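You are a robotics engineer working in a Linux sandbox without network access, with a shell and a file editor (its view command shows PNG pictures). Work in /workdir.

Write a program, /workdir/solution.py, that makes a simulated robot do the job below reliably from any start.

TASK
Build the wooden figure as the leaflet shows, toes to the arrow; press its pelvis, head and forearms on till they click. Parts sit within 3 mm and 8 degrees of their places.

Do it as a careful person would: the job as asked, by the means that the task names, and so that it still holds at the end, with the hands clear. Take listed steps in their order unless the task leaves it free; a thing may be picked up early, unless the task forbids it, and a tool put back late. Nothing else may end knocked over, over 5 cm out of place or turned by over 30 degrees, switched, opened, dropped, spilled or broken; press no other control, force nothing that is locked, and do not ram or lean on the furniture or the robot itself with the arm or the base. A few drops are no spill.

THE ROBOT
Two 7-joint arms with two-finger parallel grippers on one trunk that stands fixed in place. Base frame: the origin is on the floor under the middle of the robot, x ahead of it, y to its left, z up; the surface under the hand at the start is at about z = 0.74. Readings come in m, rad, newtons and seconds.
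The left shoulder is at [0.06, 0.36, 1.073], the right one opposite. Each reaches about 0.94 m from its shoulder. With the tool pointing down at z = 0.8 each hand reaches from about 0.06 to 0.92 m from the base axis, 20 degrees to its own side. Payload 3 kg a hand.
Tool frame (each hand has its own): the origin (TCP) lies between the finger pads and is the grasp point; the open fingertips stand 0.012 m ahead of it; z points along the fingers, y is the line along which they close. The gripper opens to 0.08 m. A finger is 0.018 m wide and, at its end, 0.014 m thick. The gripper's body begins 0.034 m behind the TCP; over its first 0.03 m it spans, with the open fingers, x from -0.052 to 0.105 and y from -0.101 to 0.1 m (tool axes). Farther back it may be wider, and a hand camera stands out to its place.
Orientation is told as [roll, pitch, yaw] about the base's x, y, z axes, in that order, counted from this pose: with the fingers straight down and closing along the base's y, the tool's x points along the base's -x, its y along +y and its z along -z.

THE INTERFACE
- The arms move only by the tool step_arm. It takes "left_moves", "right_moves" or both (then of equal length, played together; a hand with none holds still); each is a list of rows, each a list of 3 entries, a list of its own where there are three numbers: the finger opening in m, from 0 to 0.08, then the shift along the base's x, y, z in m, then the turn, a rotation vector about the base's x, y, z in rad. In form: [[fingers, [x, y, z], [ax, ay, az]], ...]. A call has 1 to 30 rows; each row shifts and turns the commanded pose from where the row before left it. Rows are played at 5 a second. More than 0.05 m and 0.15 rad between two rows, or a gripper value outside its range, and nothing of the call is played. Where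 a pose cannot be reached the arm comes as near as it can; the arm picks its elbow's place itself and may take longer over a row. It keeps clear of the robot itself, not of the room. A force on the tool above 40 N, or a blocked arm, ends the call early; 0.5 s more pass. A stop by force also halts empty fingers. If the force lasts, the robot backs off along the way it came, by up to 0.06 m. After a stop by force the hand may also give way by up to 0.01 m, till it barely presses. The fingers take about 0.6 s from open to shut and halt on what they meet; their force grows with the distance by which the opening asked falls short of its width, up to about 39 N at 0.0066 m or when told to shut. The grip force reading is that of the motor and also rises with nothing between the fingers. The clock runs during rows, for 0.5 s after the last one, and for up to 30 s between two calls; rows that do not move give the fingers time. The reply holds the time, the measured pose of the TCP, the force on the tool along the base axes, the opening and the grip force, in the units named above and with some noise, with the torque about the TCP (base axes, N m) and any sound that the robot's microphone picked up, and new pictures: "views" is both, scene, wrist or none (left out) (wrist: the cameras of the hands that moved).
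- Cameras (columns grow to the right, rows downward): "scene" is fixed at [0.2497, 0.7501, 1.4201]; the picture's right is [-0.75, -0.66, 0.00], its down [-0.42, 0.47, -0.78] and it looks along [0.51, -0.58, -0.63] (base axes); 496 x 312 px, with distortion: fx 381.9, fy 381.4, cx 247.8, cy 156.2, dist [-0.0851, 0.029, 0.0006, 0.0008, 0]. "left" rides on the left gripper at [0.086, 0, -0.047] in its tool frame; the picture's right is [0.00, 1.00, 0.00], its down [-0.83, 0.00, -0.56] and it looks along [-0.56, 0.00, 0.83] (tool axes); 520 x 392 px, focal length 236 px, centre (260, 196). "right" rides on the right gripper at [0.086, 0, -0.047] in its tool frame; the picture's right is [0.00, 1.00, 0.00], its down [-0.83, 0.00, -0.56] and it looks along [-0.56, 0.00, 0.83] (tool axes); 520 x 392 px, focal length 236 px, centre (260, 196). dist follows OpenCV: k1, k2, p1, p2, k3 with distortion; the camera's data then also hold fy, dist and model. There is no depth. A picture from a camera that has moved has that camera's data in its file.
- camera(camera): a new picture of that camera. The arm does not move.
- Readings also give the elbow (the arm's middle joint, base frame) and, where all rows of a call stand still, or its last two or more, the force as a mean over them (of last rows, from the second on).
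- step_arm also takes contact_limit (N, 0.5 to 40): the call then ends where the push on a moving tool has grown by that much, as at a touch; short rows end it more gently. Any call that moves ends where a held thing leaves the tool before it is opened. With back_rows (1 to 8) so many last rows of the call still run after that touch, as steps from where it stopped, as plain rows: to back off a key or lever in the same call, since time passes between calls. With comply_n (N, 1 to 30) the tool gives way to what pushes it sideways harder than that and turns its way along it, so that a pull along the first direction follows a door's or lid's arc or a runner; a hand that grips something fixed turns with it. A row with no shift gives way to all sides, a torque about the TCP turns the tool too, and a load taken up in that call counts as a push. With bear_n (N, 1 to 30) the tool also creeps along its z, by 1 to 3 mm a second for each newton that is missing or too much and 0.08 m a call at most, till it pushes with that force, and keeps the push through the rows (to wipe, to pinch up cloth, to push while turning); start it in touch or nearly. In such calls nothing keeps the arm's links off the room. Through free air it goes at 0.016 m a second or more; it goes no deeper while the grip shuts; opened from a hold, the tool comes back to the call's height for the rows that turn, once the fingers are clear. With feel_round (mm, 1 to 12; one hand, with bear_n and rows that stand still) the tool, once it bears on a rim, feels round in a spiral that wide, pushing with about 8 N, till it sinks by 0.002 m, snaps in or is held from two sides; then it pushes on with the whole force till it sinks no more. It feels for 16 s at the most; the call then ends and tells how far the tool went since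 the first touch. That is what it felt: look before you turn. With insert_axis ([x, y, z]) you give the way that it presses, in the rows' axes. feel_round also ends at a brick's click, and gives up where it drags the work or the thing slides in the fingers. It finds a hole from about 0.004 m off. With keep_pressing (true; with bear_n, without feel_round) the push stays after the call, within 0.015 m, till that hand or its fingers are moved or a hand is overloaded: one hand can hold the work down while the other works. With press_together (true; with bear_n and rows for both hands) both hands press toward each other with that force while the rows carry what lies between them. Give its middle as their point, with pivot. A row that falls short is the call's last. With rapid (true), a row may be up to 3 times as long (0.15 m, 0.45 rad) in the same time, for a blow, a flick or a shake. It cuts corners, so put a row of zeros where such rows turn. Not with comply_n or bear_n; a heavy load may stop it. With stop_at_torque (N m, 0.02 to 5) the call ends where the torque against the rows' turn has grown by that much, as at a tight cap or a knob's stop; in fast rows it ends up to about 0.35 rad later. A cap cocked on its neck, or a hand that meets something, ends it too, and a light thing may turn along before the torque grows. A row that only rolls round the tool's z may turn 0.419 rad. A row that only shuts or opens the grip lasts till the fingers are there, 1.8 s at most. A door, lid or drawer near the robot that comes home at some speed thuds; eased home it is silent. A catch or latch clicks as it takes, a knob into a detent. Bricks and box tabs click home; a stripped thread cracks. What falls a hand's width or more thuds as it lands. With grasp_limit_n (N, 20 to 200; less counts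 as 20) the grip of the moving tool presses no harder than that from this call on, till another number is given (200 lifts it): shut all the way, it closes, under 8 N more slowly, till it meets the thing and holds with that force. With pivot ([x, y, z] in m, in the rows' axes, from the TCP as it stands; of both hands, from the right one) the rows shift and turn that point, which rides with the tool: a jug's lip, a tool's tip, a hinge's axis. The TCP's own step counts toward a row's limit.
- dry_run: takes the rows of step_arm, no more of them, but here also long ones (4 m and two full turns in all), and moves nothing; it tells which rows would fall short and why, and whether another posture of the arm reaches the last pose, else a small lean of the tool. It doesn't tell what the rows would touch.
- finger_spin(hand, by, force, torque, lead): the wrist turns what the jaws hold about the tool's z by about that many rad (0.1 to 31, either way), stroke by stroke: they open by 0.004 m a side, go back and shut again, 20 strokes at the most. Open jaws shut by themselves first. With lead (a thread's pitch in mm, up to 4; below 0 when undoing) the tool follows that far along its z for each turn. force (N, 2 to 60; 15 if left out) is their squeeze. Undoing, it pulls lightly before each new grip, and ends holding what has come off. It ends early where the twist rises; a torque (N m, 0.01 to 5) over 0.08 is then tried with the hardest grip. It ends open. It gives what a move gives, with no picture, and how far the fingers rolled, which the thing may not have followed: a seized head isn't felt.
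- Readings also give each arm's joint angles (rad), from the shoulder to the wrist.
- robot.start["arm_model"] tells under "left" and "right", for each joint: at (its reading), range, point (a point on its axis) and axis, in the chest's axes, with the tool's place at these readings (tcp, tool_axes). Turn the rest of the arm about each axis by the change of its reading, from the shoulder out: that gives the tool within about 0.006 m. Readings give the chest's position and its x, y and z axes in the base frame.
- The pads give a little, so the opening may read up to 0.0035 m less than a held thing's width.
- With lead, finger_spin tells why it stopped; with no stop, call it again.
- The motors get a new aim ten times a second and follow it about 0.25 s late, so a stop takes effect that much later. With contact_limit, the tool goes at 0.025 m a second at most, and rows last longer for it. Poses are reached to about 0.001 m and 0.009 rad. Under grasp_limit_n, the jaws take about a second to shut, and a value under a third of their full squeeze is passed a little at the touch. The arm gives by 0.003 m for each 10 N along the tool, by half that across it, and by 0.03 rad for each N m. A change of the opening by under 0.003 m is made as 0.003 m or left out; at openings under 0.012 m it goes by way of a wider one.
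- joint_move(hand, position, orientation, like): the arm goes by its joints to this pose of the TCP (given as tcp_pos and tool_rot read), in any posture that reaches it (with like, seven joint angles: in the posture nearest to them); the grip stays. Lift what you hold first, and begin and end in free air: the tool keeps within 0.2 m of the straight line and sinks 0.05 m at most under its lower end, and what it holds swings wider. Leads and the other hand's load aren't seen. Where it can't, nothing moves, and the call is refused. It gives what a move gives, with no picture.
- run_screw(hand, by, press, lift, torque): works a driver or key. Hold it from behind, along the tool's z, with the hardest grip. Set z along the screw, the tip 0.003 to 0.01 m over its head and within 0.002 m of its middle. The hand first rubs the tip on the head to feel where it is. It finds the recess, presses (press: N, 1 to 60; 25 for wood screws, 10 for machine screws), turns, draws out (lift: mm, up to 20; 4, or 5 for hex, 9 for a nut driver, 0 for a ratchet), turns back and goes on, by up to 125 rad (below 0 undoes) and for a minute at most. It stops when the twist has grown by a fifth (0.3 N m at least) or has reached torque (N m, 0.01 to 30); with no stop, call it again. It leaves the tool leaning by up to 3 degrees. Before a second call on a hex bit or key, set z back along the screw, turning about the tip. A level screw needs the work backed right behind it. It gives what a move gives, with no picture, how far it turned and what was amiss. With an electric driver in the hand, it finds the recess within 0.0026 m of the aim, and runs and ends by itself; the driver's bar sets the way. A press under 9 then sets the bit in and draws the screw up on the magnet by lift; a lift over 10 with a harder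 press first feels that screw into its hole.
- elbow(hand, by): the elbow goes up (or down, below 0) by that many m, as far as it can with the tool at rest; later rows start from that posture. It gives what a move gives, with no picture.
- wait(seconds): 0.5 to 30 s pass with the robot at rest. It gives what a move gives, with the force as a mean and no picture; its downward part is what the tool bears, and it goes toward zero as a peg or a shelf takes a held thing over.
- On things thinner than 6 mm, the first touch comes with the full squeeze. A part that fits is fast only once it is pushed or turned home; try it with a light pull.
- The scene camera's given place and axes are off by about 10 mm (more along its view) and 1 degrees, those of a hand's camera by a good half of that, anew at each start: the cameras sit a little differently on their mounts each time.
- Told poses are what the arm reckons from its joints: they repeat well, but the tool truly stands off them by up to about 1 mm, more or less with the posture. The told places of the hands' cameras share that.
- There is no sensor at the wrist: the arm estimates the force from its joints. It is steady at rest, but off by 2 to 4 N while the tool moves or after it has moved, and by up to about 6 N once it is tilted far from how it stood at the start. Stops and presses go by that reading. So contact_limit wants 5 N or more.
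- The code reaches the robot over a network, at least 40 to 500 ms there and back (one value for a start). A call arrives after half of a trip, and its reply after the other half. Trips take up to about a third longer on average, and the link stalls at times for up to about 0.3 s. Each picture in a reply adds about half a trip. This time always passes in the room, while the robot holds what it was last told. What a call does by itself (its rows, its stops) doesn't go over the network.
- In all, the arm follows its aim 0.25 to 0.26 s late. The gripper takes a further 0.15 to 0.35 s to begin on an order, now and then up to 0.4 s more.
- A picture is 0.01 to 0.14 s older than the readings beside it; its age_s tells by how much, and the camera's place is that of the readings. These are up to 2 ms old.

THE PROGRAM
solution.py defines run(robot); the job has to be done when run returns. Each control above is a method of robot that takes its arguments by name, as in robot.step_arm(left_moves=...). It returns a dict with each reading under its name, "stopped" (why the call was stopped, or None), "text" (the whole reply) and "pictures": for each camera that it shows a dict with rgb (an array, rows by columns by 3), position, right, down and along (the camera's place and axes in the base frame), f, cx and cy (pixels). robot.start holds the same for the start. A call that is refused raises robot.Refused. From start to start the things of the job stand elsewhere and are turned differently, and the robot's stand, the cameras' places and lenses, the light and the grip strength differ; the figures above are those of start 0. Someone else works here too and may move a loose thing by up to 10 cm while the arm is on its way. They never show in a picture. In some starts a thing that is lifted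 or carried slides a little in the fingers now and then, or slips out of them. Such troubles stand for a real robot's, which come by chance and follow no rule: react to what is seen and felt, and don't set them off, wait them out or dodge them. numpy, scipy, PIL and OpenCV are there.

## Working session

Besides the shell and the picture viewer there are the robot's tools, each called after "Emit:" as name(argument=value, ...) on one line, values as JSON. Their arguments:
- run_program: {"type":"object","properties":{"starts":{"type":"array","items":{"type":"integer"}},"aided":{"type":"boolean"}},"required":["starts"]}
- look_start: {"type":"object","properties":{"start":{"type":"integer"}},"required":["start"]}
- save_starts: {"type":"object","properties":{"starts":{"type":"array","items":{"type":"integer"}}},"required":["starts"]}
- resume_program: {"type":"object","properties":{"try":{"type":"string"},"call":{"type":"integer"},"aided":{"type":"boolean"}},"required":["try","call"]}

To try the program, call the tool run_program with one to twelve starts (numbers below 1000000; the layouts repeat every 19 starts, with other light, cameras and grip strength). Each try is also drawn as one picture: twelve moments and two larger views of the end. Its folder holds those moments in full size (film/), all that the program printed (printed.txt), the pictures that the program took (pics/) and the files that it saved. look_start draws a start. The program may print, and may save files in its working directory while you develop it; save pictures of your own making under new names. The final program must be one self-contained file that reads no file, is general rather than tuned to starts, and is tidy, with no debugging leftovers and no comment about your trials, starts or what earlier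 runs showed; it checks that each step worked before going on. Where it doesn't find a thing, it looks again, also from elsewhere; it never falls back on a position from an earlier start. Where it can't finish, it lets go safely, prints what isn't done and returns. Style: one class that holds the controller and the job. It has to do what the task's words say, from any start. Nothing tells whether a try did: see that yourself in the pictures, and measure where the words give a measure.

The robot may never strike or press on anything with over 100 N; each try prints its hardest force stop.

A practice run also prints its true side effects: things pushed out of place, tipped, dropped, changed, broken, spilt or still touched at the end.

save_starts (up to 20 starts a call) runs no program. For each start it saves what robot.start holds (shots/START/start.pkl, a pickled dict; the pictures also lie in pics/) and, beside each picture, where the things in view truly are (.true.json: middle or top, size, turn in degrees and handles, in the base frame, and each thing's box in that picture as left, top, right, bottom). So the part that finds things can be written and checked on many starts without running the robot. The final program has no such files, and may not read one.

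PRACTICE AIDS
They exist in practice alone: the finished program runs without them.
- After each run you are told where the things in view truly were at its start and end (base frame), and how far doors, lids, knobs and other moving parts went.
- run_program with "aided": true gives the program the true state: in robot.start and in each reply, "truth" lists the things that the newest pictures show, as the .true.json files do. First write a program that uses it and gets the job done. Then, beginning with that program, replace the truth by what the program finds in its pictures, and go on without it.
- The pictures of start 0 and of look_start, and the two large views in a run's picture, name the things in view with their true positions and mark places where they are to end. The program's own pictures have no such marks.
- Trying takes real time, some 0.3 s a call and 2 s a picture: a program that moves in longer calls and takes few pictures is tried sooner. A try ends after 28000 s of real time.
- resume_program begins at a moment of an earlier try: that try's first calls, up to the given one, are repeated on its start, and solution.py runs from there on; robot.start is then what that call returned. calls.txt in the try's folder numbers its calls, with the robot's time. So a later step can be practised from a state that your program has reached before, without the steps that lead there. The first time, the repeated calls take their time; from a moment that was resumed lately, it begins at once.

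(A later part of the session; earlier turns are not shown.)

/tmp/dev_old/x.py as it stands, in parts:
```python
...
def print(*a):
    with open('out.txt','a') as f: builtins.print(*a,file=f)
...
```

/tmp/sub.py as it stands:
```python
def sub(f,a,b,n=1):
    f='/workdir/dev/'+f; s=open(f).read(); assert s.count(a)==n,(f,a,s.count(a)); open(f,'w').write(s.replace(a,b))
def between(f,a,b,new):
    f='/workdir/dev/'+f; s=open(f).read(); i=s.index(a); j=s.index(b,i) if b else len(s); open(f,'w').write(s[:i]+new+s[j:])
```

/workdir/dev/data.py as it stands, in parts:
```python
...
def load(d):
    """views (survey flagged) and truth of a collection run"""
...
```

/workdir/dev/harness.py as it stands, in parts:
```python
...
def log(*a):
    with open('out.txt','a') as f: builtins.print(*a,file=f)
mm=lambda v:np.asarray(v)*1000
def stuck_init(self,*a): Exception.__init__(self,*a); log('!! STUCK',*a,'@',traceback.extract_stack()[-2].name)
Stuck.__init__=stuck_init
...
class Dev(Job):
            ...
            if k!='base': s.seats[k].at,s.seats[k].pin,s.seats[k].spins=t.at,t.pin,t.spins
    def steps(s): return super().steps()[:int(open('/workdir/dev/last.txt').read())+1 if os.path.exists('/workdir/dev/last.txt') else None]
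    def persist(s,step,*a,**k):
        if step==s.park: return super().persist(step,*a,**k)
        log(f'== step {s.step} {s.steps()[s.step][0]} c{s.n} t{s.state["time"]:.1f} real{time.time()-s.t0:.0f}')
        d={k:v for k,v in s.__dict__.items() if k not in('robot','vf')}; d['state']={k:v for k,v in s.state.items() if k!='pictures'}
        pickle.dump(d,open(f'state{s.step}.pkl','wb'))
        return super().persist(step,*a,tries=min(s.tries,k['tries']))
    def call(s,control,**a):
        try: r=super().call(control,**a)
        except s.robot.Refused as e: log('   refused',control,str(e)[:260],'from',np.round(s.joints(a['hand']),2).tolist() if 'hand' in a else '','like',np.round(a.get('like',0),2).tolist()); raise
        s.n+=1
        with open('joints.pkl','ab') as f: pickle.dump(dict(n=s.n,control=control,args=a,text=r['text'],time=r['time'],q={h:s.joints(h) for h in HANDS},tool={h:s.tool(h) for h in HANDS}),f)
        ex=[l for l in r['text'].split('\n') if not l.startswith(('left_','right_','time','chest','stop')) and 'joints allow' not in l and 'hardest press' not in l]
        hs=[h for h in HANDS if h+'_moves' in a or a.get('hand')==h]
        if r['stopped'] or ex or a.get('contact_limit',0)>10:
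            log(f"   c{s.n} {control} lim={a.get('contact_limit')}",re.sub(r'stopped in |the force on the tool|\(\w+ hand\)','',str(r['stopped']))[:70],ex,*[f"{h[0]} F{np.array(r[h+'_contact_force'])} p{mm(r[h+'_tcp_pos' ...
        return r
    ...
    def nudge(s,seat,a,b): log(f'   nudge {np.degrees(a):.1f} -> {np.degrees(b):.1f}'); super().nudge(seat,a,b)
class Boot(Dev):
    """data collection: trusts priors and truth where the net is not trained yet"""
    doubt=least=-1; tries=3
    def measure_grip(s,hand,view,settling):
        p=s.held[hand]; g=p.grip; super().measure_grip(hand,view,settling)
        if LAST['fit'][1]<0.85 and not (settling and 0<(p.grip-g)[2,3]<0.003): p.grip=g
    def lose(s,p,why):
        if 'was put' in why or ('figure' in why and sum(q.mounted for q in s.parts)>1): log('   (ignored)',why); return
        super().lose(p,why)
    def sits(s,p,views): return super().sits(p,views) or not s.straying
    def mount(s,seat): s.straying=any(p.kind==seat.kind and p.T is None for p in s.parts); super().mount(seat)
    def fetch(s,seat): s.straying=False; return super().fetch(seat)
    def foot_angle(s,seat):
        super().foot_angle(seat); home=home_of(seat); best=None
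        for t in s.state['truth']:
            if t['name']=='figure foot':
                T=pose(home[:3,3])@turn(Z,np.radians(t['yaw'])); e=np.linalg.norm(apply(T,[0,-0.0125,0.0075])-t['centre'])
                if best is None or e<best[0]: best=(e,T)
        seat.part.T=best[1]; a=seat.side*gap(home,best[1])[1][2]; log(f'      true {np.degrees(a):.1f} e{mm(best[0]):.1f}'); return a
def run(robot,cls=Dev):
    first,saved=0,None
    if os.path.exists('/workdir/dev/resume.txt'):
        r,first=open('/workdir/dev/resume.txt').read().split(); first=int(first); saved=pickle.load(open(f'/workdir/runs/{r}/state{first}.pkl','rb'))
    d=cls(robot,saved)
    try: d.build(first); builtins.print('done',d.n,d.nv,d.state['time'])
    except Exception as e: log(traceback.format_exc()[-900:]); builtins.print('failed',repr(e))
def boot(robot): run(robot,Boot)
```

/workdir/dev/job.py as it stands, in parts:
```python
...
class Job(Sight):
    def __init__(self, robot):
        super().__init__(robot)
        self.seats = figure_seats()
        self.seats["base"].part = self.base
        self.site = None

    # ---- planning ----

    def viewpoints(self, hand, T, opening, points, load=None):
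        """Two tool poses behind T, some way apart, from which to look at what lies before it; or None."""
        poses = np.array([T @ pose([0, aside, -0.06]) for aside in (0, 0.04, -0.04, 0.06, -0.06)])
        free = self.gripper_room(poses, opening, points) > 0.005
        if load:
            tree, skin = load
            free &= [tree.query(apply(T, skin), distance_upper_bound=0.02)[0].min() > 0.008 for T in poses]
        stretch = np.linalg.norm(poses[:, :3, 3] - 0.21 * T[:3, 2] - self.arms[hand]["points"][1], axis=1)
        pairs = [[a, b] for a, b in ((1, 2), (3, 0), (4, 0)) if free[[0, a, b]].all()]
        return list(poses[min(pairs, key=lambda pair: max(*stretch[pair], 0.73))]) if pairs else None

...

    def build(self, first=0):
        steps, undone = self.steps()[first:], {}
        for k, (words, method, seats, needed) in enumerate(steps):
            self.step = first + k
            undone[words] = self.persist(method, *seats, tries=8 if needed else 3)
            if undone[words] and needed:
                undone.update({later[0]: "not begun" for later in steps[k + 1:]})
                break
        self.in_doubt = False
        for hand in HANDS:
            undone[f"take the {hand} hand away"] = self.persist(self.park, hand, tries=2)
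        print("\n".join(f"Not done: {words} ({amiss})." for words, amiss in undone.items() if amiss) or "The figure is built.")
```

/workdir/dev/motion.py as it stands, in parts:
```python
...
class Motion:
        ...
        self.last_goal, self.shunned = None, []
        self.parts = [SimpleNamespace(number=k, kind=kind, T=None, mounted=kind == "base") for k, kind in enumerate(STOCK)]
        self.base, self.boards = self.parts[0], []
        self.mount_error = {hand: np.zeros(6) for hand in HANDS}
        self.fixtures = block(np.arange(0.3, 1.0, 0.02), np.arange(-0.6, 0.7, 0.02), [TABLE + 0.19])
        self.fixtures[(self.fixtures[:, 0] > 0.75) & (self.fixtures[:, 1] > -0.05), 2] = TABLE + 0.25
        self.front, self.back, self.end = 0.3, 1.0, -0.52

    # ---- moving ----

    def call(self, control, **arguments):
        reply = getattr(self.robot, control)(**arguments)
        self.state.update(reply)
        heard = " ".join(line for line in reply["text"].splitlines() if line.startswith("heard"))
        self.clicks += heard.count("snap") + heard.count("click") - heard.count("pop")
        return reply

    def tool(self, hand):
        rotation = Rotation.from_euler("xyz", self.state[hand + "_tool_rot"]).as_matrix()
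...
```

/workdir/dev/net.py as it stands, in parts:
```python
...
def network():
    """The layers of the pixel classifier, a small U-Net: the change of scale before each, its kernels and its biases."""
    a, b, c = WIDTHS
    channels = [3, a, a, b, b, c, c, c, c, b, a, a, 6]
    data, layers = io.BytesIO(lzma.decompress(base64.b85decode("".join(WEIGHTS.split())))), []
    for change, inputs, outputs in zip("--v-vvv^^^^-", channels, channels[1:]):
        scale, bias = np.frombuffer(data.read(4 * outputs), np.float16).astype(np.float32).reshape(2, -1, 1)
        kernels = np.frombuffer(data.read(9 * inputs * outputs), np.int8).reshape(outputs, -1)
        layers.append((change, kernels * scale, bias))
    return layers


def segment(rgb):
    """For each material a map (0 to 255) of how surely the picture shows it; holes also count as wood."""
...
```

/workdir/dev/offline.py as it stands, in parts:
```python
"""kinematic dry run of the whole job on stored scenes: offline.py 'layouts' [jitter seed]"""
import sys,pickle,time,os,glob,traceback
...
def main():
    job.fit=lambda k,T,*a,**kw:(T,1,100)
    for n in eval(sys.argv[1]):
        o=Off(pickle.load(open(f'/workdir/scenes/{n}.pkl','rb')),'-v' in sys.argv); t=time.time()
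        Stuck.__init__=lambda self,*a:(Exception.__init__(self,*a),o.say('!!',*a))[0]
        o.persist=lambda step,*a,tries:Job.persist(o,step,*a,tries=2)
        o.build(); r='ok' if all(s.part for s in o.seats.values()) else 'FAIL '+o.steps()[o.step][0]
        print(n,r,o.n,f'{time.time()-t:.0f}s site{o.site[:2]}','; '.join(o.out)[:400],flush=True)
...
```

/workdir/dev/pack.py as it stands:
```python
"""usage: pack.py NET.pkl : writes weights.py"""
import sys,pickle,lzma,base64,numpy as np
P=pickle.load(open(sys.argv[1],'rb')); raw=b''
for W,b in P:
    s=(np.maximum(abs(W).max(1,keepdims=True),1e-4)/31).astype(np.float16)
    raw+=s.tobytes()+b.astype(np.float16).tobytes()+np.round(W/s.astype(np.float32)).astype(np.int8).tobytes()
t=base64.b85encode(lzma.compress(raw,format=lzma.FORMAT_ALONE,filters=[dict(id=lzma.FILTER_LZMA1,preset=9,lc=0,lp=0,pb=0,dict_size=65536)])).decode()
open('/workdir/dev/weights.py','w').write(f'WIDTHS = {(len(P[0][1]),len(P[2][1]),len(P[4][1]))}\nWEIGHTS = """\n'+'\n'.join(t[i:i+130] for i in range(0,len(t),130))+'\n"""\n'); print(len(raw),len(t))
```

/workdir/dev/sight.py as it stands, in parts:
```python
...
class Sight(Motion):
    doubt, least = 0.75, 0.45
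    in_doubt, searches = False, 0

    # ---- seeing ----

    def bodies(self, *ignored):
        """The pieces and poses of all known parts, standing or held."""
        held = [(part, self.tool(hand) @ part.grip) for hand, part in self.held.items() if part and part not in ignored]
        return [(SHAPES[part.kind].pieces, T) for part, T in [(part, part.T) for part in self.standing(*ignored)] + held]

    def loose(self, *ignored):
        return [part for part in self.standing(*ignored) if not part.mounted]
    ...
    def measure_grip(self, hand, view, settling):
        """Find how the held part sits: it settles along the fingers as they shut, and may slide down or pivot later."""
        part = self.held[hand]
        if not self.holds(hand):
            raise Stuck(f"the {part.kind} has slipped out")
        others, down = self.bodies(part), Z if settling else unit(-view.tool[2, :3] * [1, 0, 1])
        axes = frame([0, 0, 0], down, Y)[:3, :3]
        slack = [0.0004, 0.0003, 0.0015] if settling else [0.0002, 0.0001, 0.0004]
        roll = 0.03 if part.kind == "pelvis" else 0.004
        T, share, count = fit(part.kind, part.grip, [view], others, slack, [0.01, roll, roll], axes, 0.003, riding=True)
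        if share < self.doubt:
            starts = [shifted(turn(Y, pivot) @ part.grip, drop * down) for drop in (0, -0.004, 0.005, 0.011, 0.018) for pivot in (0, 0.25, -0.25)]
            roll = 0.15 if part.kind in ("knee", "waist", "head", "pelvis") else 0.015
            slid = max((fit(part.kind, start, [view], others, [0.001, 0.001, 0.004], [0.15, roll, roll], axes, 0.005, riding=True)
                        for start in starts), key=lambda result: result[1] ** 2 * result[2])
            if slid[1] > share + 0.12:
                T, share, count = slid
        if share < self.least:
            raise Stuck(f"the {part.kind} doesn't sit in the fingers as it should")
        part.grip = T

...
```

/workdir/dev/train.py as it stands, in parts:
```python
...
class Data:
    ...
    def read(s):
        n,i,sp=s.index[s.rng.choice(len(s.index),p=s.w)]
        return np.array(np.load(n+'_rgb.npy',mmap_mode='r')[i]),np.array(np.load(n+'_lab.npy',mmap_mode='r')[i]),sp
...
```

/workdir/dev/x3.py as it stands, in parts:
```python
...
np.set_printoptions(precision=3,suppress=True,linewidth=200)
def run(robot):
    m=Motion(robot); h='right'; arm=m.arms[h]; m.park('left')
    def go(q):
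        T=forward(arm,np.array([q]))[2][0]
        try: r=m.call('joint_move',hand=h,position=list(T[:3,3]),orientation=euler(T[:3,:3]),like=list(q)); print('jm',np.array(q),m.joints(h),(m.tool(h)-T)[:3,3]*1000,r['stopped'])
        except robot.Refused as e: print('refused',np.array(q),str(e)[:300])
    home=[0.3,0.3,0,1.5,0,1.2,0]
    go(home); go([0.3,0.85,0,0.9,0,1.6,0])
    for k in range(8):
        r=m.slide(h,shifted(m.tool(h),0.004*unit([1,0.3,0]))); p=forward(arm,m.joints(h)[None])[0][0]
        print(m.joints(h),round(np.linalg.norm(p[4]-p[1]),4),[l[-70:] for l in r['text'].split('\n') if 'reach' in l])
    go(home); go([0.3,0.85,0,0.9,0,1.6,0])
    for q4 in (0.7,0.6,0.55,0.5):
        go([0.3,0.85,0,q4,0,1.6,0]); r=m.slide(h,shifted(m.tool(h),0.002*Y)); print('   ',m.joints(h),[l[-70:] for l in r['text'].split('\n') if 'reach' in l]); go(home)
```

```bash
cd /workdir/dev; export OPENBLAS_NUM_THREADS=1; python3 - <<'E'
from sub import *
sub('job.py',"""    def build(self, first=0):
        steps, undone = self.steps()[first:], {}
        for k, (words, method, seats, needed) in enumerate(steps):
            self.step = first + k
""","""    def build(self):
        steps, undone = self.steps(), {}
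        for k, (words, method, seats, needed) in enumerate(steps):
""")
sub('sight.py',"""    doubt, least = 0.75, 0.45
    in_doubt, searches = False, 0

""","")
sub('sight.py',"share < self.doubt","share < 0.75")
sub('sight.py',"share < self.least","share < 0.45")
sub('job.py',"""        self.site = None
""","""        self.site = None
        self.in_doubt, self.searches = False, 0
""")
between('harness.py',"    def steps(s):","    def call(s","""    first=0
    def steps(s):
        s.list=super().steps()[s.first:int(open('/workdir/dev/last.txt').read())+1 if os.path.exists('/workdir/dev/last.txt') else None]; s.step=s.first-1; return s.list
    def persist(s,step,*a,**k):
        if step==s.park: return super().persist(step,*a,**k)
        s.step+=1; log(f'== step {s.step} {s.list[s.step-s.first][0]} c{s.n} t{s.state["time"]:.1f} real{time.time()-s.t0:.0f}')
        d={k:v for k,v in s.__dict__.items() if k not in('robot','vf','list')}; d['state']={k:v for k,v in s.state.items() if k!='pictures'}
        pickle.dump(d,open(f'state{s.step}.pkl','wb'))
        return super().persist(step,*a,tries=min(s.tries,k['tries']))
""")
s=open('harness.py').read(); a=s.index('class Boot'); b=s.index('def run(')
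s=s[:a]+s[b:]; s=s.replace("try: d.build(first);","d.first=first\n    try: d.build();").replace("def boot(robot): run(robot,Boot)\n","")
s=s.replace("mm=lambda","job.print=lambda t:log('>>',t) if t.startswith('Mishap') else builtins.print(t[:300])\nmm=lambda").replace("log('!! STUCK',*a,'@',traceback.extract_stack()[-2].name)","log('!! STUCK',*a,'@',traceback.extract_stack()[-2].name)").replace("log('>>',t) if","None if")
open('harness.py','w').write(s)
sub('offline.py',"'FAIL '+o.steps()[o.step][0]","'FAIL'")
sub('offline.py',"    job.fit=lambda k,T,*a,**kw:(T,1,100)\n","    job.fit=lambda k,T,*a,**kw:(T,1,100); job.print=lambda t:t.startswith('Not') and print(t[:100])\n")
E
cat > build.py <<'E'
"""merges the dev modules into one self-contained file: build.py [OUT]"""
import re,sys
D='/workdir/dev/'
HEAD='''"""Builds the wooden figure of the leaflet.

The hand cameras are calibrated on the table's grain. A small pixel classifier tells wood, holes, steel and the base
from the rest, and the parts' shapes are fitted to its outlines: on the table, in the fingers and on the figure. The
base is stood between the arms with its arrow toward the robot. Then each part is fetched, threaded on its pin, pressed
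home if it clicks, and looked at once more. Lengths are in m unless a comment says mm.
"""
import base64
import functools
import io
import itertools
import lzma
from types import SimpleNamespace

import cv2
import numpy as np
from scipy import ndimage
from scipy.optimize import least_squares, linear_sum_assignment
from scipy.sparse.csgraph import dijkstra
from scipy.spatial import ConvexHull, cKDTree
from scipy.spatial.transform import Rotation
'''
TITLES={'kin':'poses and arm kinematics','shapes':'shapes','motion':'tool poses','net':'the pixel classifier','vision':'cameras and outlines','find':'finding things','sight':'','job':'the plan of the figure'}
top,methods=[],[]
for m,title in TITLES.items():
    s=re.sub(r'^(from \S+ import .*|import .*|# ----)\n','',open(D+m+'.py').read(),flags=re.M)
    s=re.sub(r'class Stuck\(Exception\):\n.*\n\n\n','',s).replace('Stuck','RuntimeError')
    parts=re.split(r'^class \w+(?:\(\w+\))?:\n',s,flags=re.M)
    body=parts[0].strip('\n')
    top.append((f'# ---- {title} ----\n\n'+'\n'*body.startswith(('def ','@')) if title else '')+body)
    methods+=[p.strip('\n') for p in parts[1:]]
init=re.match(r'    def __init__\(self, robot\):\n        super\(\).__init__\(robot\)\n(.*?\n)\n',methods[2],flags=re.S)
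methods[2]=methods[2][init.end():]
methods[0]=methods[0].replace('\n\n    # ---- moving ----','\n'+init.group(1)+'\n    # ---- moving ----',1)
cls='class FigureBuilder:\n    """The controller and the job. A step that can\'t go on as planned raises RuntimeError and is tried anew."""\n\n'+'\n\n'.join(methods)
w=open(D+'weights.py').read()
out=HEAD+'\n'+'\n\n\n'.join(top+[cls,'def run(robot):\n    FigureBuilder(robot).build()','# The pixel classifier: its channels at full, half and smaller scales, and its packed weights.\n'+w])
open(sys.argv[1] if len(sys.argv)>1 else '/workdir/solution.py','w').write(out); compile(out,'s','exec'); print(out.count('\n'),len(out),max(map(len,out.split('\n'))))
E
python3 build.py /tmp/built.py; cat > ../solution.py <<'E'
import sys; sys.path.insert(0,'/workdir/dev')
from harness import run
E
cp ../solution.py /tmp/stub.py; cp ../solution.py stub.txt; sleep 540; tail -n1 /tmp/tr2.txt /tmp/tr3.txt
```

```text
1969 120131 147
==> /tmp/tr2.txt <==
16000 0.154 1191

==> /tmp/tr3.txt <==
14000 0.1869 1179
```

```bash
cd /workdir/dev; export OPENBLAS_NUM_THREADS=1; cat > ev.py <<'E'
import sys,pickle,numpy as np,cv2,train
for n in sys.argv[2:]:
    P=pickle.load(open(n,'rb')); C=np.zeros((6,6)); 
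    for r in sys.argv[1].split(','):
        R=np.load(f'/workdir/lab/{r}_rgb.npy',mmap_mode='r'); L=np.load(f'/workdir/lab/{r}_lab.npy',mmap_mode='r')
        for i in range(0,len(R),3):
            p=train.segment(P,np.array(R[i])).argmax(0); l=np.array(L[i]); ok=(cv2.dilate(l,np.ones((4,4)))==cv2.erode(l,np.ones((4,4))))[1::2,1::2]; l=l[1::2,1::2]; ok&=l<6
            C+=np.bincount(l[ok]*6+p[ok],minlength=36).reshape(6,6)
    print(n,'recall',(np.diag(C)/C.sum(1)).round(3),'prec',(np.diag(C)/C.sum(0)).round(3))
E
python3 ev.py 023_start65,010_start44 net1.pkl net2.pkl; python3 pack.py net2.pkl; python3 vw.py 023_start65 '[30,60,100,120,150,153,200,215]' 150 m
```

```text
net1.pkl recall [0.995 0.883 0.814 0.578 0.99  0.973] prec [0.996 0.956 0.748 0.374 0.965 0.537]
net2.pkl recall [0.993 0.979 0.885 0.785 0.989 0.929] prec [0.999 0.922 0.671 0.489 0.985 0.957]
23406 20392
```

View /workdir/v/a.png

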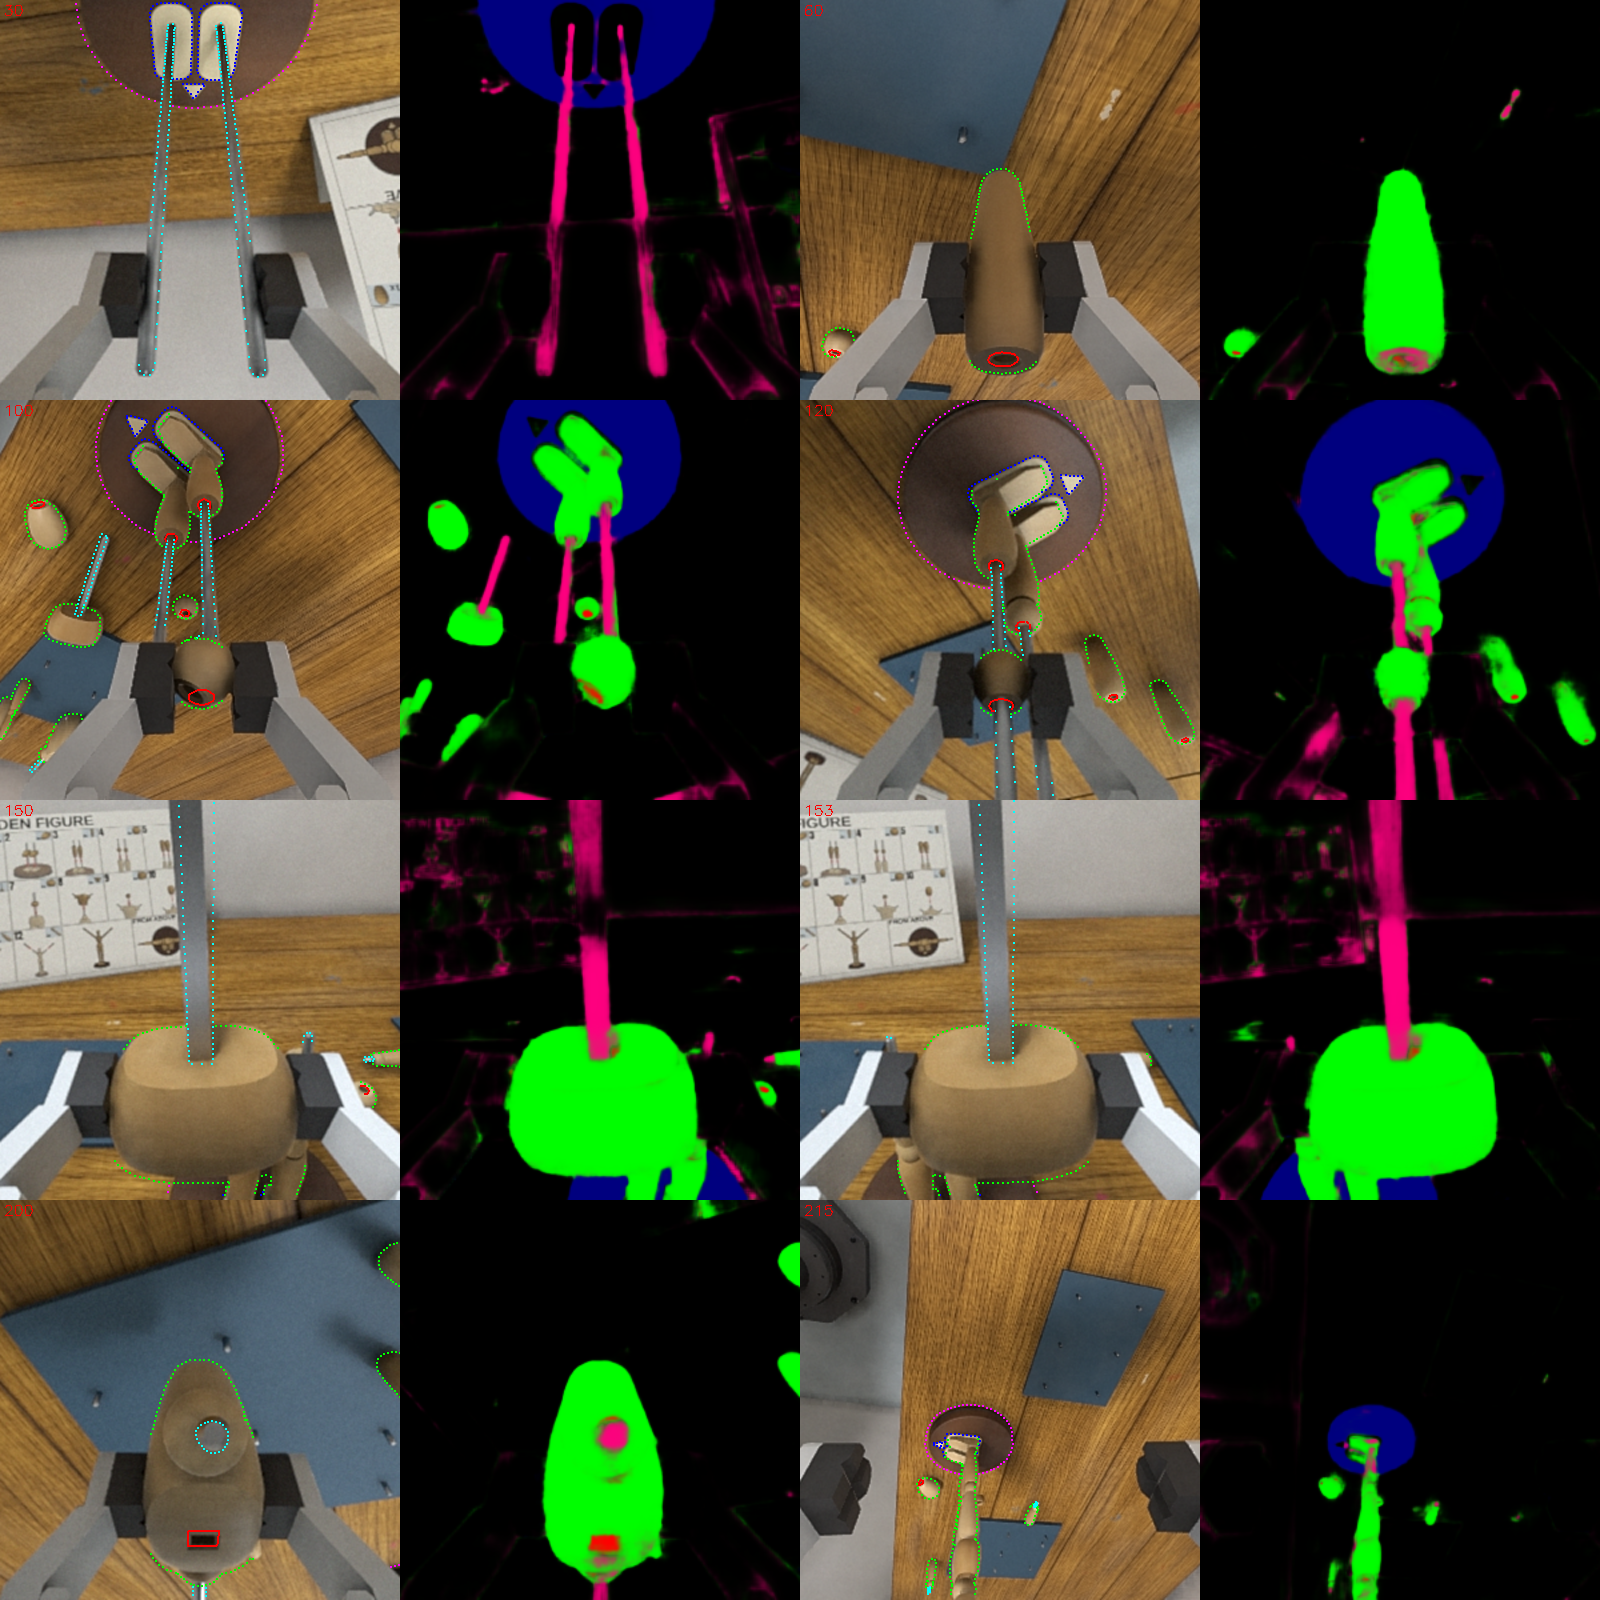

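Emit:
run_program(starts=[59,61,63,64], aided=true)

```text
start 59: the program ran to its end; ended at 1090 s after 485 calls; force stops 0; side effects: none; picture: runs/024_start59/film.png
truly, at the start (base frame, m): figure base middle [0.724, 0.041, 0.832], turned -73.0 degrees; figure foot middle [0.465, 0.161, 0.747], turned -71.0 degrees; figure shin middle [0.431, 0.292, 0.769], turned -86.0 degrees; knee ball middle [0.621, 0.229, 0.747], turned -52.0 degrees; figure thigh middle [0.385, 0.186, 0.769], turned 80.0 degrees; figure foot middle [0.367, 0.23, 0.747], turned 86.0 degrees; figure shin middle [0.497, 0.318, 0.777], turned -86.0 degrees; knee ball middle [0.564, 0.064, 0.747], turned 93.0 degrees; figure thigh middle [0.439, 0.355, 0.769], turned 172.0 degrees; waist ball middle [0.447, -0.007, 0.748], turned -94.0 degrees; figure chest middle [0.684, -0.208, 0.77], turned -45.0 degrees; figure neck middle [0.428, -0.068, 0.746], turned 115.0 degrees; upper arm middle [0.464, 0.095, 0.77], turned 158.0 degrees; upper arm middle [0.345, 0.09, 0.77], turned -115.0 degrees; figure pelvis middle [0.662, -0.354, 0.753], turned -125.0 degrees; figure head middle [0.541, -0.099, 0.754], turned 30.0 degrees
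truly, at the end (base frame, m): figure base middle [0.636, 0.001, 0.832], turned -90.0 degrees; figure foot middle [0.624, 0.015, 0.769], turned -92.0 degrees; figure shin middle [0.636, -0.013, 0.806], turned -167.0 degrees; knee ball middle [0.636, 0.015, 0.842], turned -50.0 degrees; figure thigh middle [0.636, -0.013, 0.878], turned 51.0 degrees; figure foot middle [0.624, -0.013, 0.769], turned -89.0 degrees; figure shin middle [0.636, 0.015, 0.806], turned -155.0 degrees; knee ball middle [0.636, -0.014, 0.842], turned 83.0 degrees; figure thigh middle [0.636, 0.015, 0.878], turned -144.0 degrees; waist ball middle [0.637, 0.001, 0.948], turned -98.0 degrees; figure chest middle [0.636, 0.001, 0.986], turned 89.0 degrees; figure neck middle [0.637, 0.001, 1.014], turned 46.0 degrees; upper arm middle [0.635, -0.059, 1.022], turned 36.0 degrees; upper arm middle [0.637, 0.06, 1.022], turned -111.0 degrees; figure pelvis middle [0.636, 0.001, 0.971], turned 89.0 degrees; figure head middle [0.636, 0.001, 1.041], turned -18.0 degrees
The figure is built.
done 485 196 1089.5

start 61: the program ran to its end; ended at 1367 s after 617 calls; force stops 0; side effects: none; picture: runs/024_start61/film.png
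truly, at the start (base frame, m): figure base middle [0.733, -0.073, 0.832], turned -157.0 degrees; figure foot middle [0.641, 0.233, 0.747], turned 23.0 degrees; figure shin middle [0.636, 0.34, 0.769], turned -13.0 degrees; knee ball middle [0.647, 0.134, 0.747], turned -93.0 degrees; figure thigh middle [0.583, 0.173, 0.769], turned -46.0 degrees; figure foot middle [0.576, 0.346, 0.747], turned -115.0 degrees; figure shin middle [0.614, 0.002, 0.769], turned 44.0 degrees; knee ball middle [0.543, -0.036, 0.747], turned -171.0 degrees; figure thigh middle [0.597, 0.048, 0.769], turned 88.0 degrees; waist ball middle [0.715, 0.065, 0.748], turned 159.0 degrees; figure chest middle [0.922, -0.382, 0.77], turned 3.0 degrees; figure neck middle [0.544, -0.379, 0.746], turned -78.0 degrees; upper arm middle [0.731, -0.482, 0.77], turned 78.0 degrees; upper arm middle [0.887, -0.301, 0.77], turned 82.0 degrees; figure pelvis middle [0.883, 0.016, 0.75], turned 152.0 degrees; figure head middle [0.85, -0.335, 0.754], turned 140.0 degrees
truly, at the end (base frame, m): figure base middle [0.635, 0.001, 0.832], turned -90.0 degrees; figure foot middle [0.622, -0.013, 0.769], turned -90.0 degrees; figure shin middle [0.635, 0.015, 0.806], turned -21.0 degrees; knee ball middle [0.635, 0.015, 0.842], turned -85.0 degrees; figure thigh middle [0.634, -0.013, 0.878], turned -162.0 degrees; figure foot middle [0.622, 0.015, 0.769], turned -88.0 degrees; figure shin middle [0.635, -0.013, 0.806], turned 90.0 degrees; knee ball middle [0.635, -0.013, 0.842], turned -157.0 degrees; figure thigh middle [0.635, 0.015, 0.878], turned 132.0 degrees; waist ball middle [0.715, 0.065, 0.748], turned 159.0 degrees; figure chest middle [0.922, -0.382, 0.77], turned 3.0 degrees; figure neck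 middle [0.544, -0.379, 0.746], turned -78.0 degrees; upper arm middle [0.731, -0.482, 0.77], turned 78.0 degrees; upper arm middle [0.887, -0.301, 0.77], turned 82.0 degrees; figure pelvis middle [0.635, 0.001, 0.971], turned 89.0 degrees; figure head middle [0.85, -0.335, 0.754], turned 140.0 degrees
Not done: turn the left foot to the arrow (not begun).
Not done: turn the right foot to the arrow (not begun).
Not done: put the pelvis on (no pelvis can be taken).
Not done: press the clicking parts home (not begun).
Not done: put the waist on (not begun).
Not done: put the chest on (not begun).
No
done 616 262 1367.2

start 63: the program ran to its end; ended at 906 s after 372 calls; force stops 0; side effects: none; picture: runs/024_start63/film.png
truly, at the start (base frame, m): figure base middle [0.72, 0.047, 0.832], turned -166.0 degrees; figure foot middle [0.531, 0.48, 0.747], turned 34.0 degrees; figure shin middle [0.607, 0.25, 0.769], turned 40.0 degrees; knee ball middle [0.774, 0.235, 0.755], turned 39.0 degrees; figure thigh middle [0.671, 0.163, 0.769], turned 31.0 degrees; figure foot middle [0.616, 0.375, 0.747], turned -84.0 degrees; figure shin middle [0.666, 0.238, 0.769], turned 71.0 degrees; knee ball middle [0.847, 0.058, 0.747], turned -143.0 degrees; figure thigh middle [0.828, 0.263, 0.777], turned 118.0 degrees; waist ball middle [0.694, -0.213, 0.756], turned 57.0 degrees; figure chest middle [0.749, -0.414, 0.77], turned -142.0 degrees; figure neck middle [0.856, -0.214, 0.746], turned 144.0 degrees; upper arm middle [0.547, -0.189, 0.77], turned -44.0 degrees; upper arm middle [0.598, -0.035, 0.77], turned 83.0 degrees; figure pelvis middle [0.601, -0.438, 0.75], turned -42.0 degrees; figure head middle [0.846, -0.032, 0.753], turned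 -148.0 degrees
truly, at the end (base frame, m): figure base middle [0.765, 0.171, 0.843], turned -145.0 degrees; figure foot middle [0.531, 0.48, 0.747], turned 34.0 degrees; figure shin middle [0.607, 0.25, 0.769], turned 40.0 degrees; knee ball middle [0.775, 0.238, 0.755], turned 38.0 degrees; figure thigh middle [0.671, 0.163, 0.769], turned 31.0 degrees; figure foot middle [0.616, 0.375, 0.747], turned -84.0 degrees; figure shin middle [0.613, 0.226, 0.749], turned 121.0 degrees; knee ball middle [0.847, 0.058, 0.747], turned -143.0 degrees; figure thigh middle [0.828, 0.263, 0.777], turned 118.0 degrees; waist ball middle [0.694, -0.213, 0.756], turned 57.0 degrees; figure chest middle [0.749, -0.414, 0.77], turned -142.0 degrees; figure neck middle [0.856, -0.214, 0.746], turned 144.0 degrees; upper arm middle [0.547, -0.189, 0.77], turned -44.0 degrees; upper arm middle [0.533, 0.15, 0.77], turned 111.0 degrees; figure pelvis middle [0.601, -0.438, 0.75], turned -42.0 degrees; figure head middle [0.55, -0.284, 0.753], turned -97.0 degrees
Not done: stand the base in reach (the base of the figure is not where it was).
Not done: put the left foot on (not begun).
Not done: turn the left foot to the arrow (not begun).
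Not done: put the right foot on (not begun).
Not done: turn the right foot to the arrow (not begun).
Not done: put the le
done 365 164 905.5

start 64: the program ran to its end; ended at 1217 s after 543 calls; force stops 0; side effects: fig neck is still touched; picture: runs/024_start64/film.png
truly, at the start (base frame, m): figure base middle [0.73, 0.02, 0.832], turned -90.0 degrees; figure foot middle [0.605, 0.202, 0.747], turned 94.0 degrees; figure shin middle [0.882, -0.013, 0.769], turned -130.0 degrees; knee ball middle [0.837, 0.127, 0.747], turned -27.0 degrees; figure thigh middle [0.568, 0.442, 0.769], turned 132.0 degrees; figure foot middle [0.605, 0.105, 0.747], turned -145.0 degrees; figure shin middle [0.574, -0.117, 0.769], turned 61.0 degrees; knee ball middle [0.57, 0.16, 0.747], turned 163.0 degrees; figure thigh middle [0.66, 0.149, 0.769], turned 171.0 degrees; waist ball middle [0.692, -0.112, 0.748], turned 177.0 degrees; figure chest middle [0.546, -0.361, 0.77], turned 98.0 degrees; figure neck middle [0.872, -0.094, 0.746], turned -129.0 degrees; upper arm middle [0.542, -0.232, 0.77], turned 150.0 degrees; upper arm middle [0.538, -0.062, 0.77], turned 47.0 degrees; figure pelvis middle [0.62, -0.015, 0.75], turned -1.0 degrees; figure head middle [0.685, -0.173, 0.761], turned -12.0 degrees
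truly, at the end (base frame, m): figure base middle [0.624, -0.02, 0.832], turned -86.0 degrees; figure foot middle [0.611, -0.006, 0.769], turned -88.0 degrees; figure shin middle [0.625, -0.034, 0.806], turned -37.0 degrees; knee ball middle [0.625, -0.034, 0.842], turned 8.0 degrees; figure thigh middle [0.624, -0.006, 0.878], turned 90.0 degrees; figure foot middle [0.613, -0.034, 0.769], turned -89.0 degrees; figure shin middle [0.624, -0.006, 0.806], turned 34.0 degrees; knee ball middle [0.624, -0.006, 0.842], turned 153.0 degrees; figure thigh middle [0.625, -0.034, 0.878], turned 168.0 degrees; figure neck middle [0.533, 0.121, 0.781], turned 175.0 degrees; figure pelvis middle [0.624, -0.02, 0.971], turned 95.0 degrees; figure head middle [0.685, -0.173, 0.761], turned -12.0 degrees; figure forearm middle [0.64, -0.35, 0.783], turned -90.0 degrees; peg board middle [0.74, 0.3, 0.749], turned -90.0 degrees; peg board middle [0.72, -0.26, 0.749], turned -90.0 degrees
Not done: turn the left foot to the arrow (not begun).
Not done: turn the right foot to the arrow (not begun).
Not done: press the clicking parts home (not begun).
Not done: put the neck on (the neck doesn't sit in the fingers as it should).
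Not done: put the head on (not begun).
Not done: put the l
done 468 158 1216.3
```

```bash
cd /workdir/dev; cat s.sh o.sh; ./s.sh 024 150 40; tail -n1 /tmp/tr3.txt
```

```text
#!/bin/bash
# s.sh RUNPREFIX : mishaps per run
for d in /workdir/runs/$1*; do echo "## $(basename $d)"; awk '/^== step/{st=$3} /^c[0-9]+ grip/{g=$1" "$3" "$4} /STUCK|leant|refused|left the tool|pop|Error|stock missing \[.[a-z]/{sub(/^ +/,""); print "s" st, "[" g "]", $0}' $d/out.txt | sed 's/!! STUCK//; s/  */ /g; s/refused joint_move//' | cut -c1-${2:-170} | uniq -c -w 60 | sed 's/^ *//' | head -${3:-25}; done
#!/bin/bash
# o.sh RUN [from-pattern] [lines]
f=$(ls -d /workdir/runs/$1*|head -1)/out.txt
awk "/${2:-.}/,0" $f | grep -v "  v[0-9]* grip " | sed 's/stopped in row/row/; s/ hand): the force on the too*l*/)/; s/ step_arm//; s/ \[\] / /; s/  */ /g' | cut -c1-170 | head -${3:-70}
## 024_start59
1 s9 [c189 knee left] the knee doesn't sit in the fingers as it should @ measure_grip
## 024_start61
1 s1 [c34 thigh left] c45 step_arm lim=None row 6 : the held thing left the tool; the commanded pose is now the me [] l F[ 0.4 0.3 -0.1] p[ 533.8 -133.6
1 s1 [c34 thigh left] the hand was stopped on its way @ look
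1 s14 [c332 pelvis right]  it found no way there; nothing moved from [0.35, 1.28, 0.02, 0.86, 0.75, 0.62, 1.84] like [0.58, 0.44, -0.01, 1.57, -0.12, 0.
1 s14 [c350 pelvis left] the pelvis doesn't sit on its pin @ lose
7 s14 [c350 pelvis left] no pelvis can be taken @ fetch
## 024_start63
1 s0 [] v16 stock missing ['knee'] lying ['pelvis', 'head', 'foot', 'knee']
1 s1 [] v32 stock missing ['knee'] lying ['pelvis', 'head', 'knee']
1 s1 [c83 base left] c91 step_arm lim=None row 7 : the held thing left the tool; the commanded pose is now the me [] l F[ 0.8 -0.1 -1.3] p[719.8 47.1 95
1 s1 [c83 base left] the hand was stopped on its way @ look
7 s1 [c143 head left]  it found no way there; nothing moved from [0.44, 1.32, 0.04, 0.85, 1.08, 0.38, 1.74] like [1.06, 0.64, -0.06, 1.71, -1.29, 0.68, 
1 s1 [c159 base left] c168 joint_move lim=None stopped : the held thing left the tool; the commanded pose is now the ['heard: thud'] l F[ 0.9 0.6 -0.6] 
1 s1 [c159 base left] the arm was stopped on its way @ route
1 s1 [c159 base left] v88 stock missing ['neck'] lying ['pelvis', 'head', 'shin', 'thigh']
1 s1 [c203 base left] the base of the figure is not where it was @ lose
1 s1 [c240 base left] the base of the figure is not where it was @ lose
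1 s1 [c277 base left] the fingers didn't close on the base @ grip
1 s1 [c286 base left] the base of the figure is not where it was @ lose
1 s1 [c286 base left] v144 stock missing ['neck'] lying ['pelvis', 'head', 'shin', 'shin']
1 s1 [c323 base left] the base of the figure is not where it was @ lose
1 s1 [c323 base left] v162 stock missing ['neck'] lying ['pelvis', 'head', 'shin', 'shin']
1 s1 [c360 base left] the base of the figure is not where it was @ lose
## 024_start64
5 s18 [c364 neck right] the neck doesn't sit in the fingers as it should @ measure_grip
10 s18 [c364 neck right]  it found no way there; nothing moved from [0.92, 0.77, -0.13, 1.68, -1.12, 0.24, -1.58] like [0.86, 0.55, 0.1, 1.98, 2.06, 0.08
1 s18 [c364 neck right] the neck doesn't sit in the fingers as it should @ measure_grip
16 s18 [c364 neck right]  it found no way there; nothing moved from [0.88, 0.55, 0.08, 1.99, 2.04, 0.08, 0.94] like [0.97, 0.69, -0.11, 1.75, -0.91, 0.76
1 s18 [c364 neck right] the neck doesn't sit in the fingers as it should @ measure_grip
41 s18 [c364 neck right]  it found no way there; nothing moved from [0.92, 0.97, -0.09, 1.39, -0.84, 0.79, -1.22] like [0.61, 0.57, 0.32, 1.95, 1.23, 0.0
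1 s18 [c364 neck right] the neck doesn't sit in the fingers as it should @ measure_grip
8 s18 [c364 neck right]  it found no way there; nothing moved from [0.83, 0.89, 0.14, 1.6, 1.38, 0.04, 1.53] like [0.94, 0.78, -0.02, 1.33, -0.76, 1.02,
4 s18 [c364 neck right] the neck doesn't sit in the fingers as it should @ measure_grip
26000 0.1432 2281
```

```bash
cd /workdir/dev; export OPENBLAS_NUM_THREADS=1; sed -n '/== step 14/,$p' ../runs/024_start61/out.txt | cut -c1-190 | grep -v refused | head -40
```

```text
== step 14 put the pelvis on c332 t757.7 real554
c332 grip pelvis right at[853.8 -39.9 757.4] tilt38 w52+16 cost2.9
   v135 see pelvis d[-0.7  0.2 -0.5] sh0.93/365 err[-0.6  0.4  2.6] tilt93/96 yaw153/152
   v136 grip pelvis d[-0.2 -0.2 -0.8] a[ 4.3 -0.7  3.9] sh0.77/190 err[-0.2 -0.5  2.6] tilt94/96 yaw153/152
   c347 step_arm lim=6 row 6 :  changed by as much as was asked; the commanded pose now lies  [] r F[-0.5 -1.8  1.3] p[529.3 165.2 761. ]
   put pelvis at[518.4 164.4 758.8] z-0.13 sh0.95/188
c350 grip pelvis left at[518.4 164.4 758.8] tilt0 w52+16 cost0.6
   v141 see pelvis d[ 1.6  0.1 -2.6] sh0.77/380 err[-0.  -0.2 -1. ] tilt96/96 yaw90/90
   v143 grip pelvis d[-1.2 -0.  -0.2] a[0.4 0.2 0. ] sh0.61/161 err[ 1.  -0.4 -1.2] tilt0/1 yaw90/90
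   v144 grip pelvis d[ 0.1 -0.1  0. ] a[-0.7 -0.2 -0.4] sh0.61/158 err[ 1.4  0.6 -0.9] tilt1/1 yaw89/90
   v144 carrier base d[-0.3 -0.3  0.4] a[ 0.   0.  -0.1] sh0.64/50 err[ 0.9  0.1 -1.4] tilt0/0 yaw-91/-90
   v145 grip pelvis d[-0.1  0.1  0. ] a[0.6 0.1 0.4] sh0.49/150 err[ 1.9 -0.4 -0.8] tilt0/1 yaw90/90
   v145 carrier base d[-0.2 -0.1  0.2] a[0.  0.  0.1] sh0.86/21 err[ 0.7 -0.  -1.1] tilt0/0 yaw-91/-90
   v145 c365 over seat [-0.  -0.1 19.3] pin16 F[ 1.7  1.9 -2.8]
   v145 c366 over seat [ 0.1 -0.2  8.4] pin16 F[-0.5  1.5 -2. ]
   v146 grip pelvis d[-0.  0. -0.] a[ 0.3 -0.2  0.1] sh0.50/141 err[ 2.  -0.1 -1.5] tilt1/1 yaw90/89
   v146 c368 over seat [0.1 0.1 3.2] pin16 F[-0.5  2.7 -1.4]
   c369 step_arm lim=12 None [] l F[1.9 0.4 0.6] p[635.3   1.5 923.4]
   c370 step_arm lim=22 None [] l F[ 2.2 -0.9  3.9] p[635.2   1.7 923. ]
   c371 step_arm lim=32 None ['heard: snap'] l F[ 2.7 -1.1  8.2] p[635.3   1.6 922.3]
   v147 sits pelvis False d[-0.7 -0.   0.3] sh0.57/161 err[ 1.1  0.4 -0.7] tilt0/0 yaw89/89
   v149 sits pelvis False d[-0.7 -0.6  0.7] sh0.50/285 err[ 1.1  0.4 -0.7] tilt0/0 yaw89/89
!! STUCK the pelvis doesn't sit on its pin @ lose
v166 stock missing [] lying ['head']
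!! STUCK no pelvis can be taken @ fetch
v182 stock missing [] lying ['head']
!! STUCK no pelvis can be taken @ fetch
v198 stock missing [] lying ['head']
!! STUCK no pelvis can be taken @ fetch
v214 stock missing [] lying ['head']
!! STUCK no pelvis can be taken @ fetch
v230 stock missing [] lying ['pelvis', 'head']
!! STUCK no pelvis can be taken @ fetch
v246 stock missing [] lying ['head']
!! STUCK no pelvis can be taken @ fetch
v262 stock missing [] lying ['pelvis', 'head']
!! STUCK no pelvis can be taken @ fetch
```

```bash
cd /workdir/dev; export OPENBLAS_NUM_THREADS=1; sed -n '/== step 18/,$p' ../runs/024_start64/out.txt | cut -c1-190 | grep -v refused | head -14; echo; grep -v refused ../runs/024_start63/out.txt | cut -c1-200 | head -48
```

```text
== step 18 put the neck on c364 t963.6 real701
c364 grip neck right at[871.9 -93.2 740.4] tilt38 w17+16 cost1.8
   v145 see neck d[ 0.1 -0.8 -0.1] sh0.88/134 err[-0.   0.   0.3] tilt0/0 yaw-91/-129
!! STUCK the neck doesn't sit in the fingers as it should @ measure_grip
   v146 grip neck d[0. 0. 0.] a[0. 0. 0.] sh0.02/99 err[ 3.1  0.3 -1.2] tilt0/5 yaw-92/-153
   c374 step_arm lim=20 None [] r F[ 0.2  1.4 -2.1] p[872.6 -93.5 802. ]
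!! STUCK the neck doesn't sit in the fingers as it should @ measure_grip
   v147 grip neck d[0. 0. 0.] a[0. 0. 0.] sh0.26/85 err[ 1.2 -2.5 -0.7] tilt0/5 yaw180/119
!! STUCK the neck doesn't sit in the fingers as it should @ measure_grip
   v148 grip neck d[0. 0. 0.] a[0. 0. 0.] sh0.28/80 err[ 2.3 -1.  -0.6] tilt0/4 yaw-135/164
!! STUCK the neck doesn't sit in the fingers as it should @ measure_grip
   v149 grip neck d[0. 0. 0.] a[0. 0. 0.] sh0.32/81 err[ 2.1  1.1 -0.4] tilt0/5 yaw-90/-151
!! STUCK the neck doesn't sit in the fingers as it should @ measure_grip
   v150 grip neck d[0. 0. 0.] a[0. 0. 0.] sh0.23/95 err[ 2.2  1.  -0.8] tilt0/5 yaw-90/-151

== step 0 find the parts c0 t0.0 real0
v16 stock missing ['knee'] lying ['pelvis', 'head', 'foot', 'knee']
scene [0.49, 1.22, -0.53] 2 [ 2.4  3.8 -4.3  1.3  0.2  5.1] [ 0.2  3.2 -4.6 -5.  -1.   6.4]
== step 1 stand the base in reach c34 t57.0 real75
v32 stock missing ['knee'] lying ['pelvis', 'head', 'knee']
c68 grip upper arm right at[599.1 -35.2 740.4] tilt0 w17+16 cost1.1
   v33 see upper arm d[-0.   0.1  1.2] sh0.99/148 err[ 1.1 -0.1  2.3] tilt0/0 yaw-75/83
   put upper arm at[534.6 149.8 740.7] z1.00 sh0.99/69
c83 grip base left at[719.8  47.  739.8] tilt0 w32+16 cost0.1
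   v39 carrier base d[-0.4  0.   0.3] a[-0.  -0.1 -0.2] sh0.98/738 err[-0.7 -0.   0. ] tilt0/0 yaw-166/-166
   c91 step_arm lim=None row 7 : the held thing left the tool; the commanded pose is now the me [] l F[ 0.8 -0.1 -1.3] p[719.8  47.1 951.2]
!! STUCK the hand was stopped on its way @ look
   c94 step_arm lim=20 None [] l F[ 0.8 -0.3 -1.3] p[719.8  47.1 951.2]
v57 stock missing [] lying ['pelvis', 'head']
c127 grip base left at[719.3  46.8 739.8] tilt15 w32+16 cost0.4
   v58 carrier base d[-0.1  0.  -0.3] a[-0.  -0.1  0.2] sh0.97/859 err[ 0.1 -0.2 -0.5] tilt0/0 yaw-166/-166
   v59 grip base d[-0.1 -0.3  0.7] a[-0.1  0.3  0. ] sh0.91/463 err[-0.3 -1.  -0.9] tilt0/0 yaw-166/-166
   put base at[634.  469.8 739.2] z1.00 sh0.98/428
c143 grip head left at[859.4 -48.8 756.4] tilt49 w29+16 cost8.9
   v64 see head d[-0.7  0.5 -2.9] sh1.00/130 err[ 0.4  0.5 -0. ] tilt89/92 yaw-143/-148
   put head at[ 570.6 -285.3  751.6] z0.08 sh1.00/63
c159 grip base left at[634.  469.8 739.2] tilt0 w32+16 cost-0.3
   v70 carrier base d[-0.4  0.  -0.2] a[-0.1 -0.   0.2] sh0.97/729 err[-0.4 -0.  -1. ] tilt0/0 yaw-90/-90
   v71 grip base d[ 1.7 -0.3 28.6] a[0.1 0.2 0.1] sh0.18/350 err[ 0.3 -0.3 -0.9] tilt0/0 yaw-90/-90
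   c168 joint_move lim=None stopped : the held thing left the tool; the commanded pose is now the  ['heard: thud'] l F[ 0.9  0.6 -0.6] p[ 669.1  338.2 1171.9]
!! STUCK the arm was stopped on its way @ route
v88 stock missing ['neck'] lying ['pelvis', 'head', 'shin', 'thigh']
c203 grip base left at[768.6 186.  745.8] tilt27 w32+16 cost0.6
!! STUCK the base of the figure is not where it was @ lose
   v89 carrier base d[0. 0. 0.] a[0. 0. 0.] sh0.23/878 err[ 3.3 14.8 -5.2] tilt0/12 yaw-145/-145
v106 stock missing [] lying ['pelvis', 'neck', 'head', 'knee', 'thigh', 'shin']
c240 grip base left at[768.6 186.  745.8] tilt15 w32+16 cost0.7
!! STUCK the base of the figure is not where it was @ lose
   v107 carrier base d[0. 0. 0.] a[0. 0. 0.] sh0.43/632 err[ 3.3 14.8 -5.2] tilt0/12 yaw-145/-145
v124 stock missing [] lying ['pelvis', 'neck', 'head', 'foot', 'shin']
c277 grip base left at[768.6 186.  745.8] tilt38 w32+16 cost0.8
   v125 carrier base d[-0.2  1.3  2.2] a[0.1 0.  4.4] sh0.57/517 err[ 3.2 15.9 -3. ] tilt0/12 yaw-141/-145
!! STUCK the fingers didn't close on the base @ grip
   c286 step_arm lim=20 None [] l F[ 1.2  0.2 -0.5] p[745.  216.2 961. ]
c286 grip base left at[768.4 187.3 748. ] tilt0 w32+16 cost1.7
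!! STUCK the base of the figure is not where it was @ lose
   v127 carrier base d[0. 0. 0.] a[0. 0. 0.] sh0.46/708 err[ 3.2 15.9 -3. ] tilt0/12 yaw-141/-145
v144 stock missing ['neck'] lying ['pelvis', 'head', 'shin', 'shin']
c323 grip base left at[768.4 187.3 748. ] tilt15 w32+16 cost1.7
!! STUCK the base of the figure is not where it was @ lose
   v145 carrier base d[0. 0. 0.] a[0. 0. 0.] sh0.32/875 err[ 3.2 15.9 -3. ] tilt0/12 yaw-141/-145
v162 stock missing ['neck'] lying ['pelvis', 'head', 'shin', 'shin']
c360 grip base left at[768.4 187.3 748. ] tilt0 w32+16 cost1.8
```

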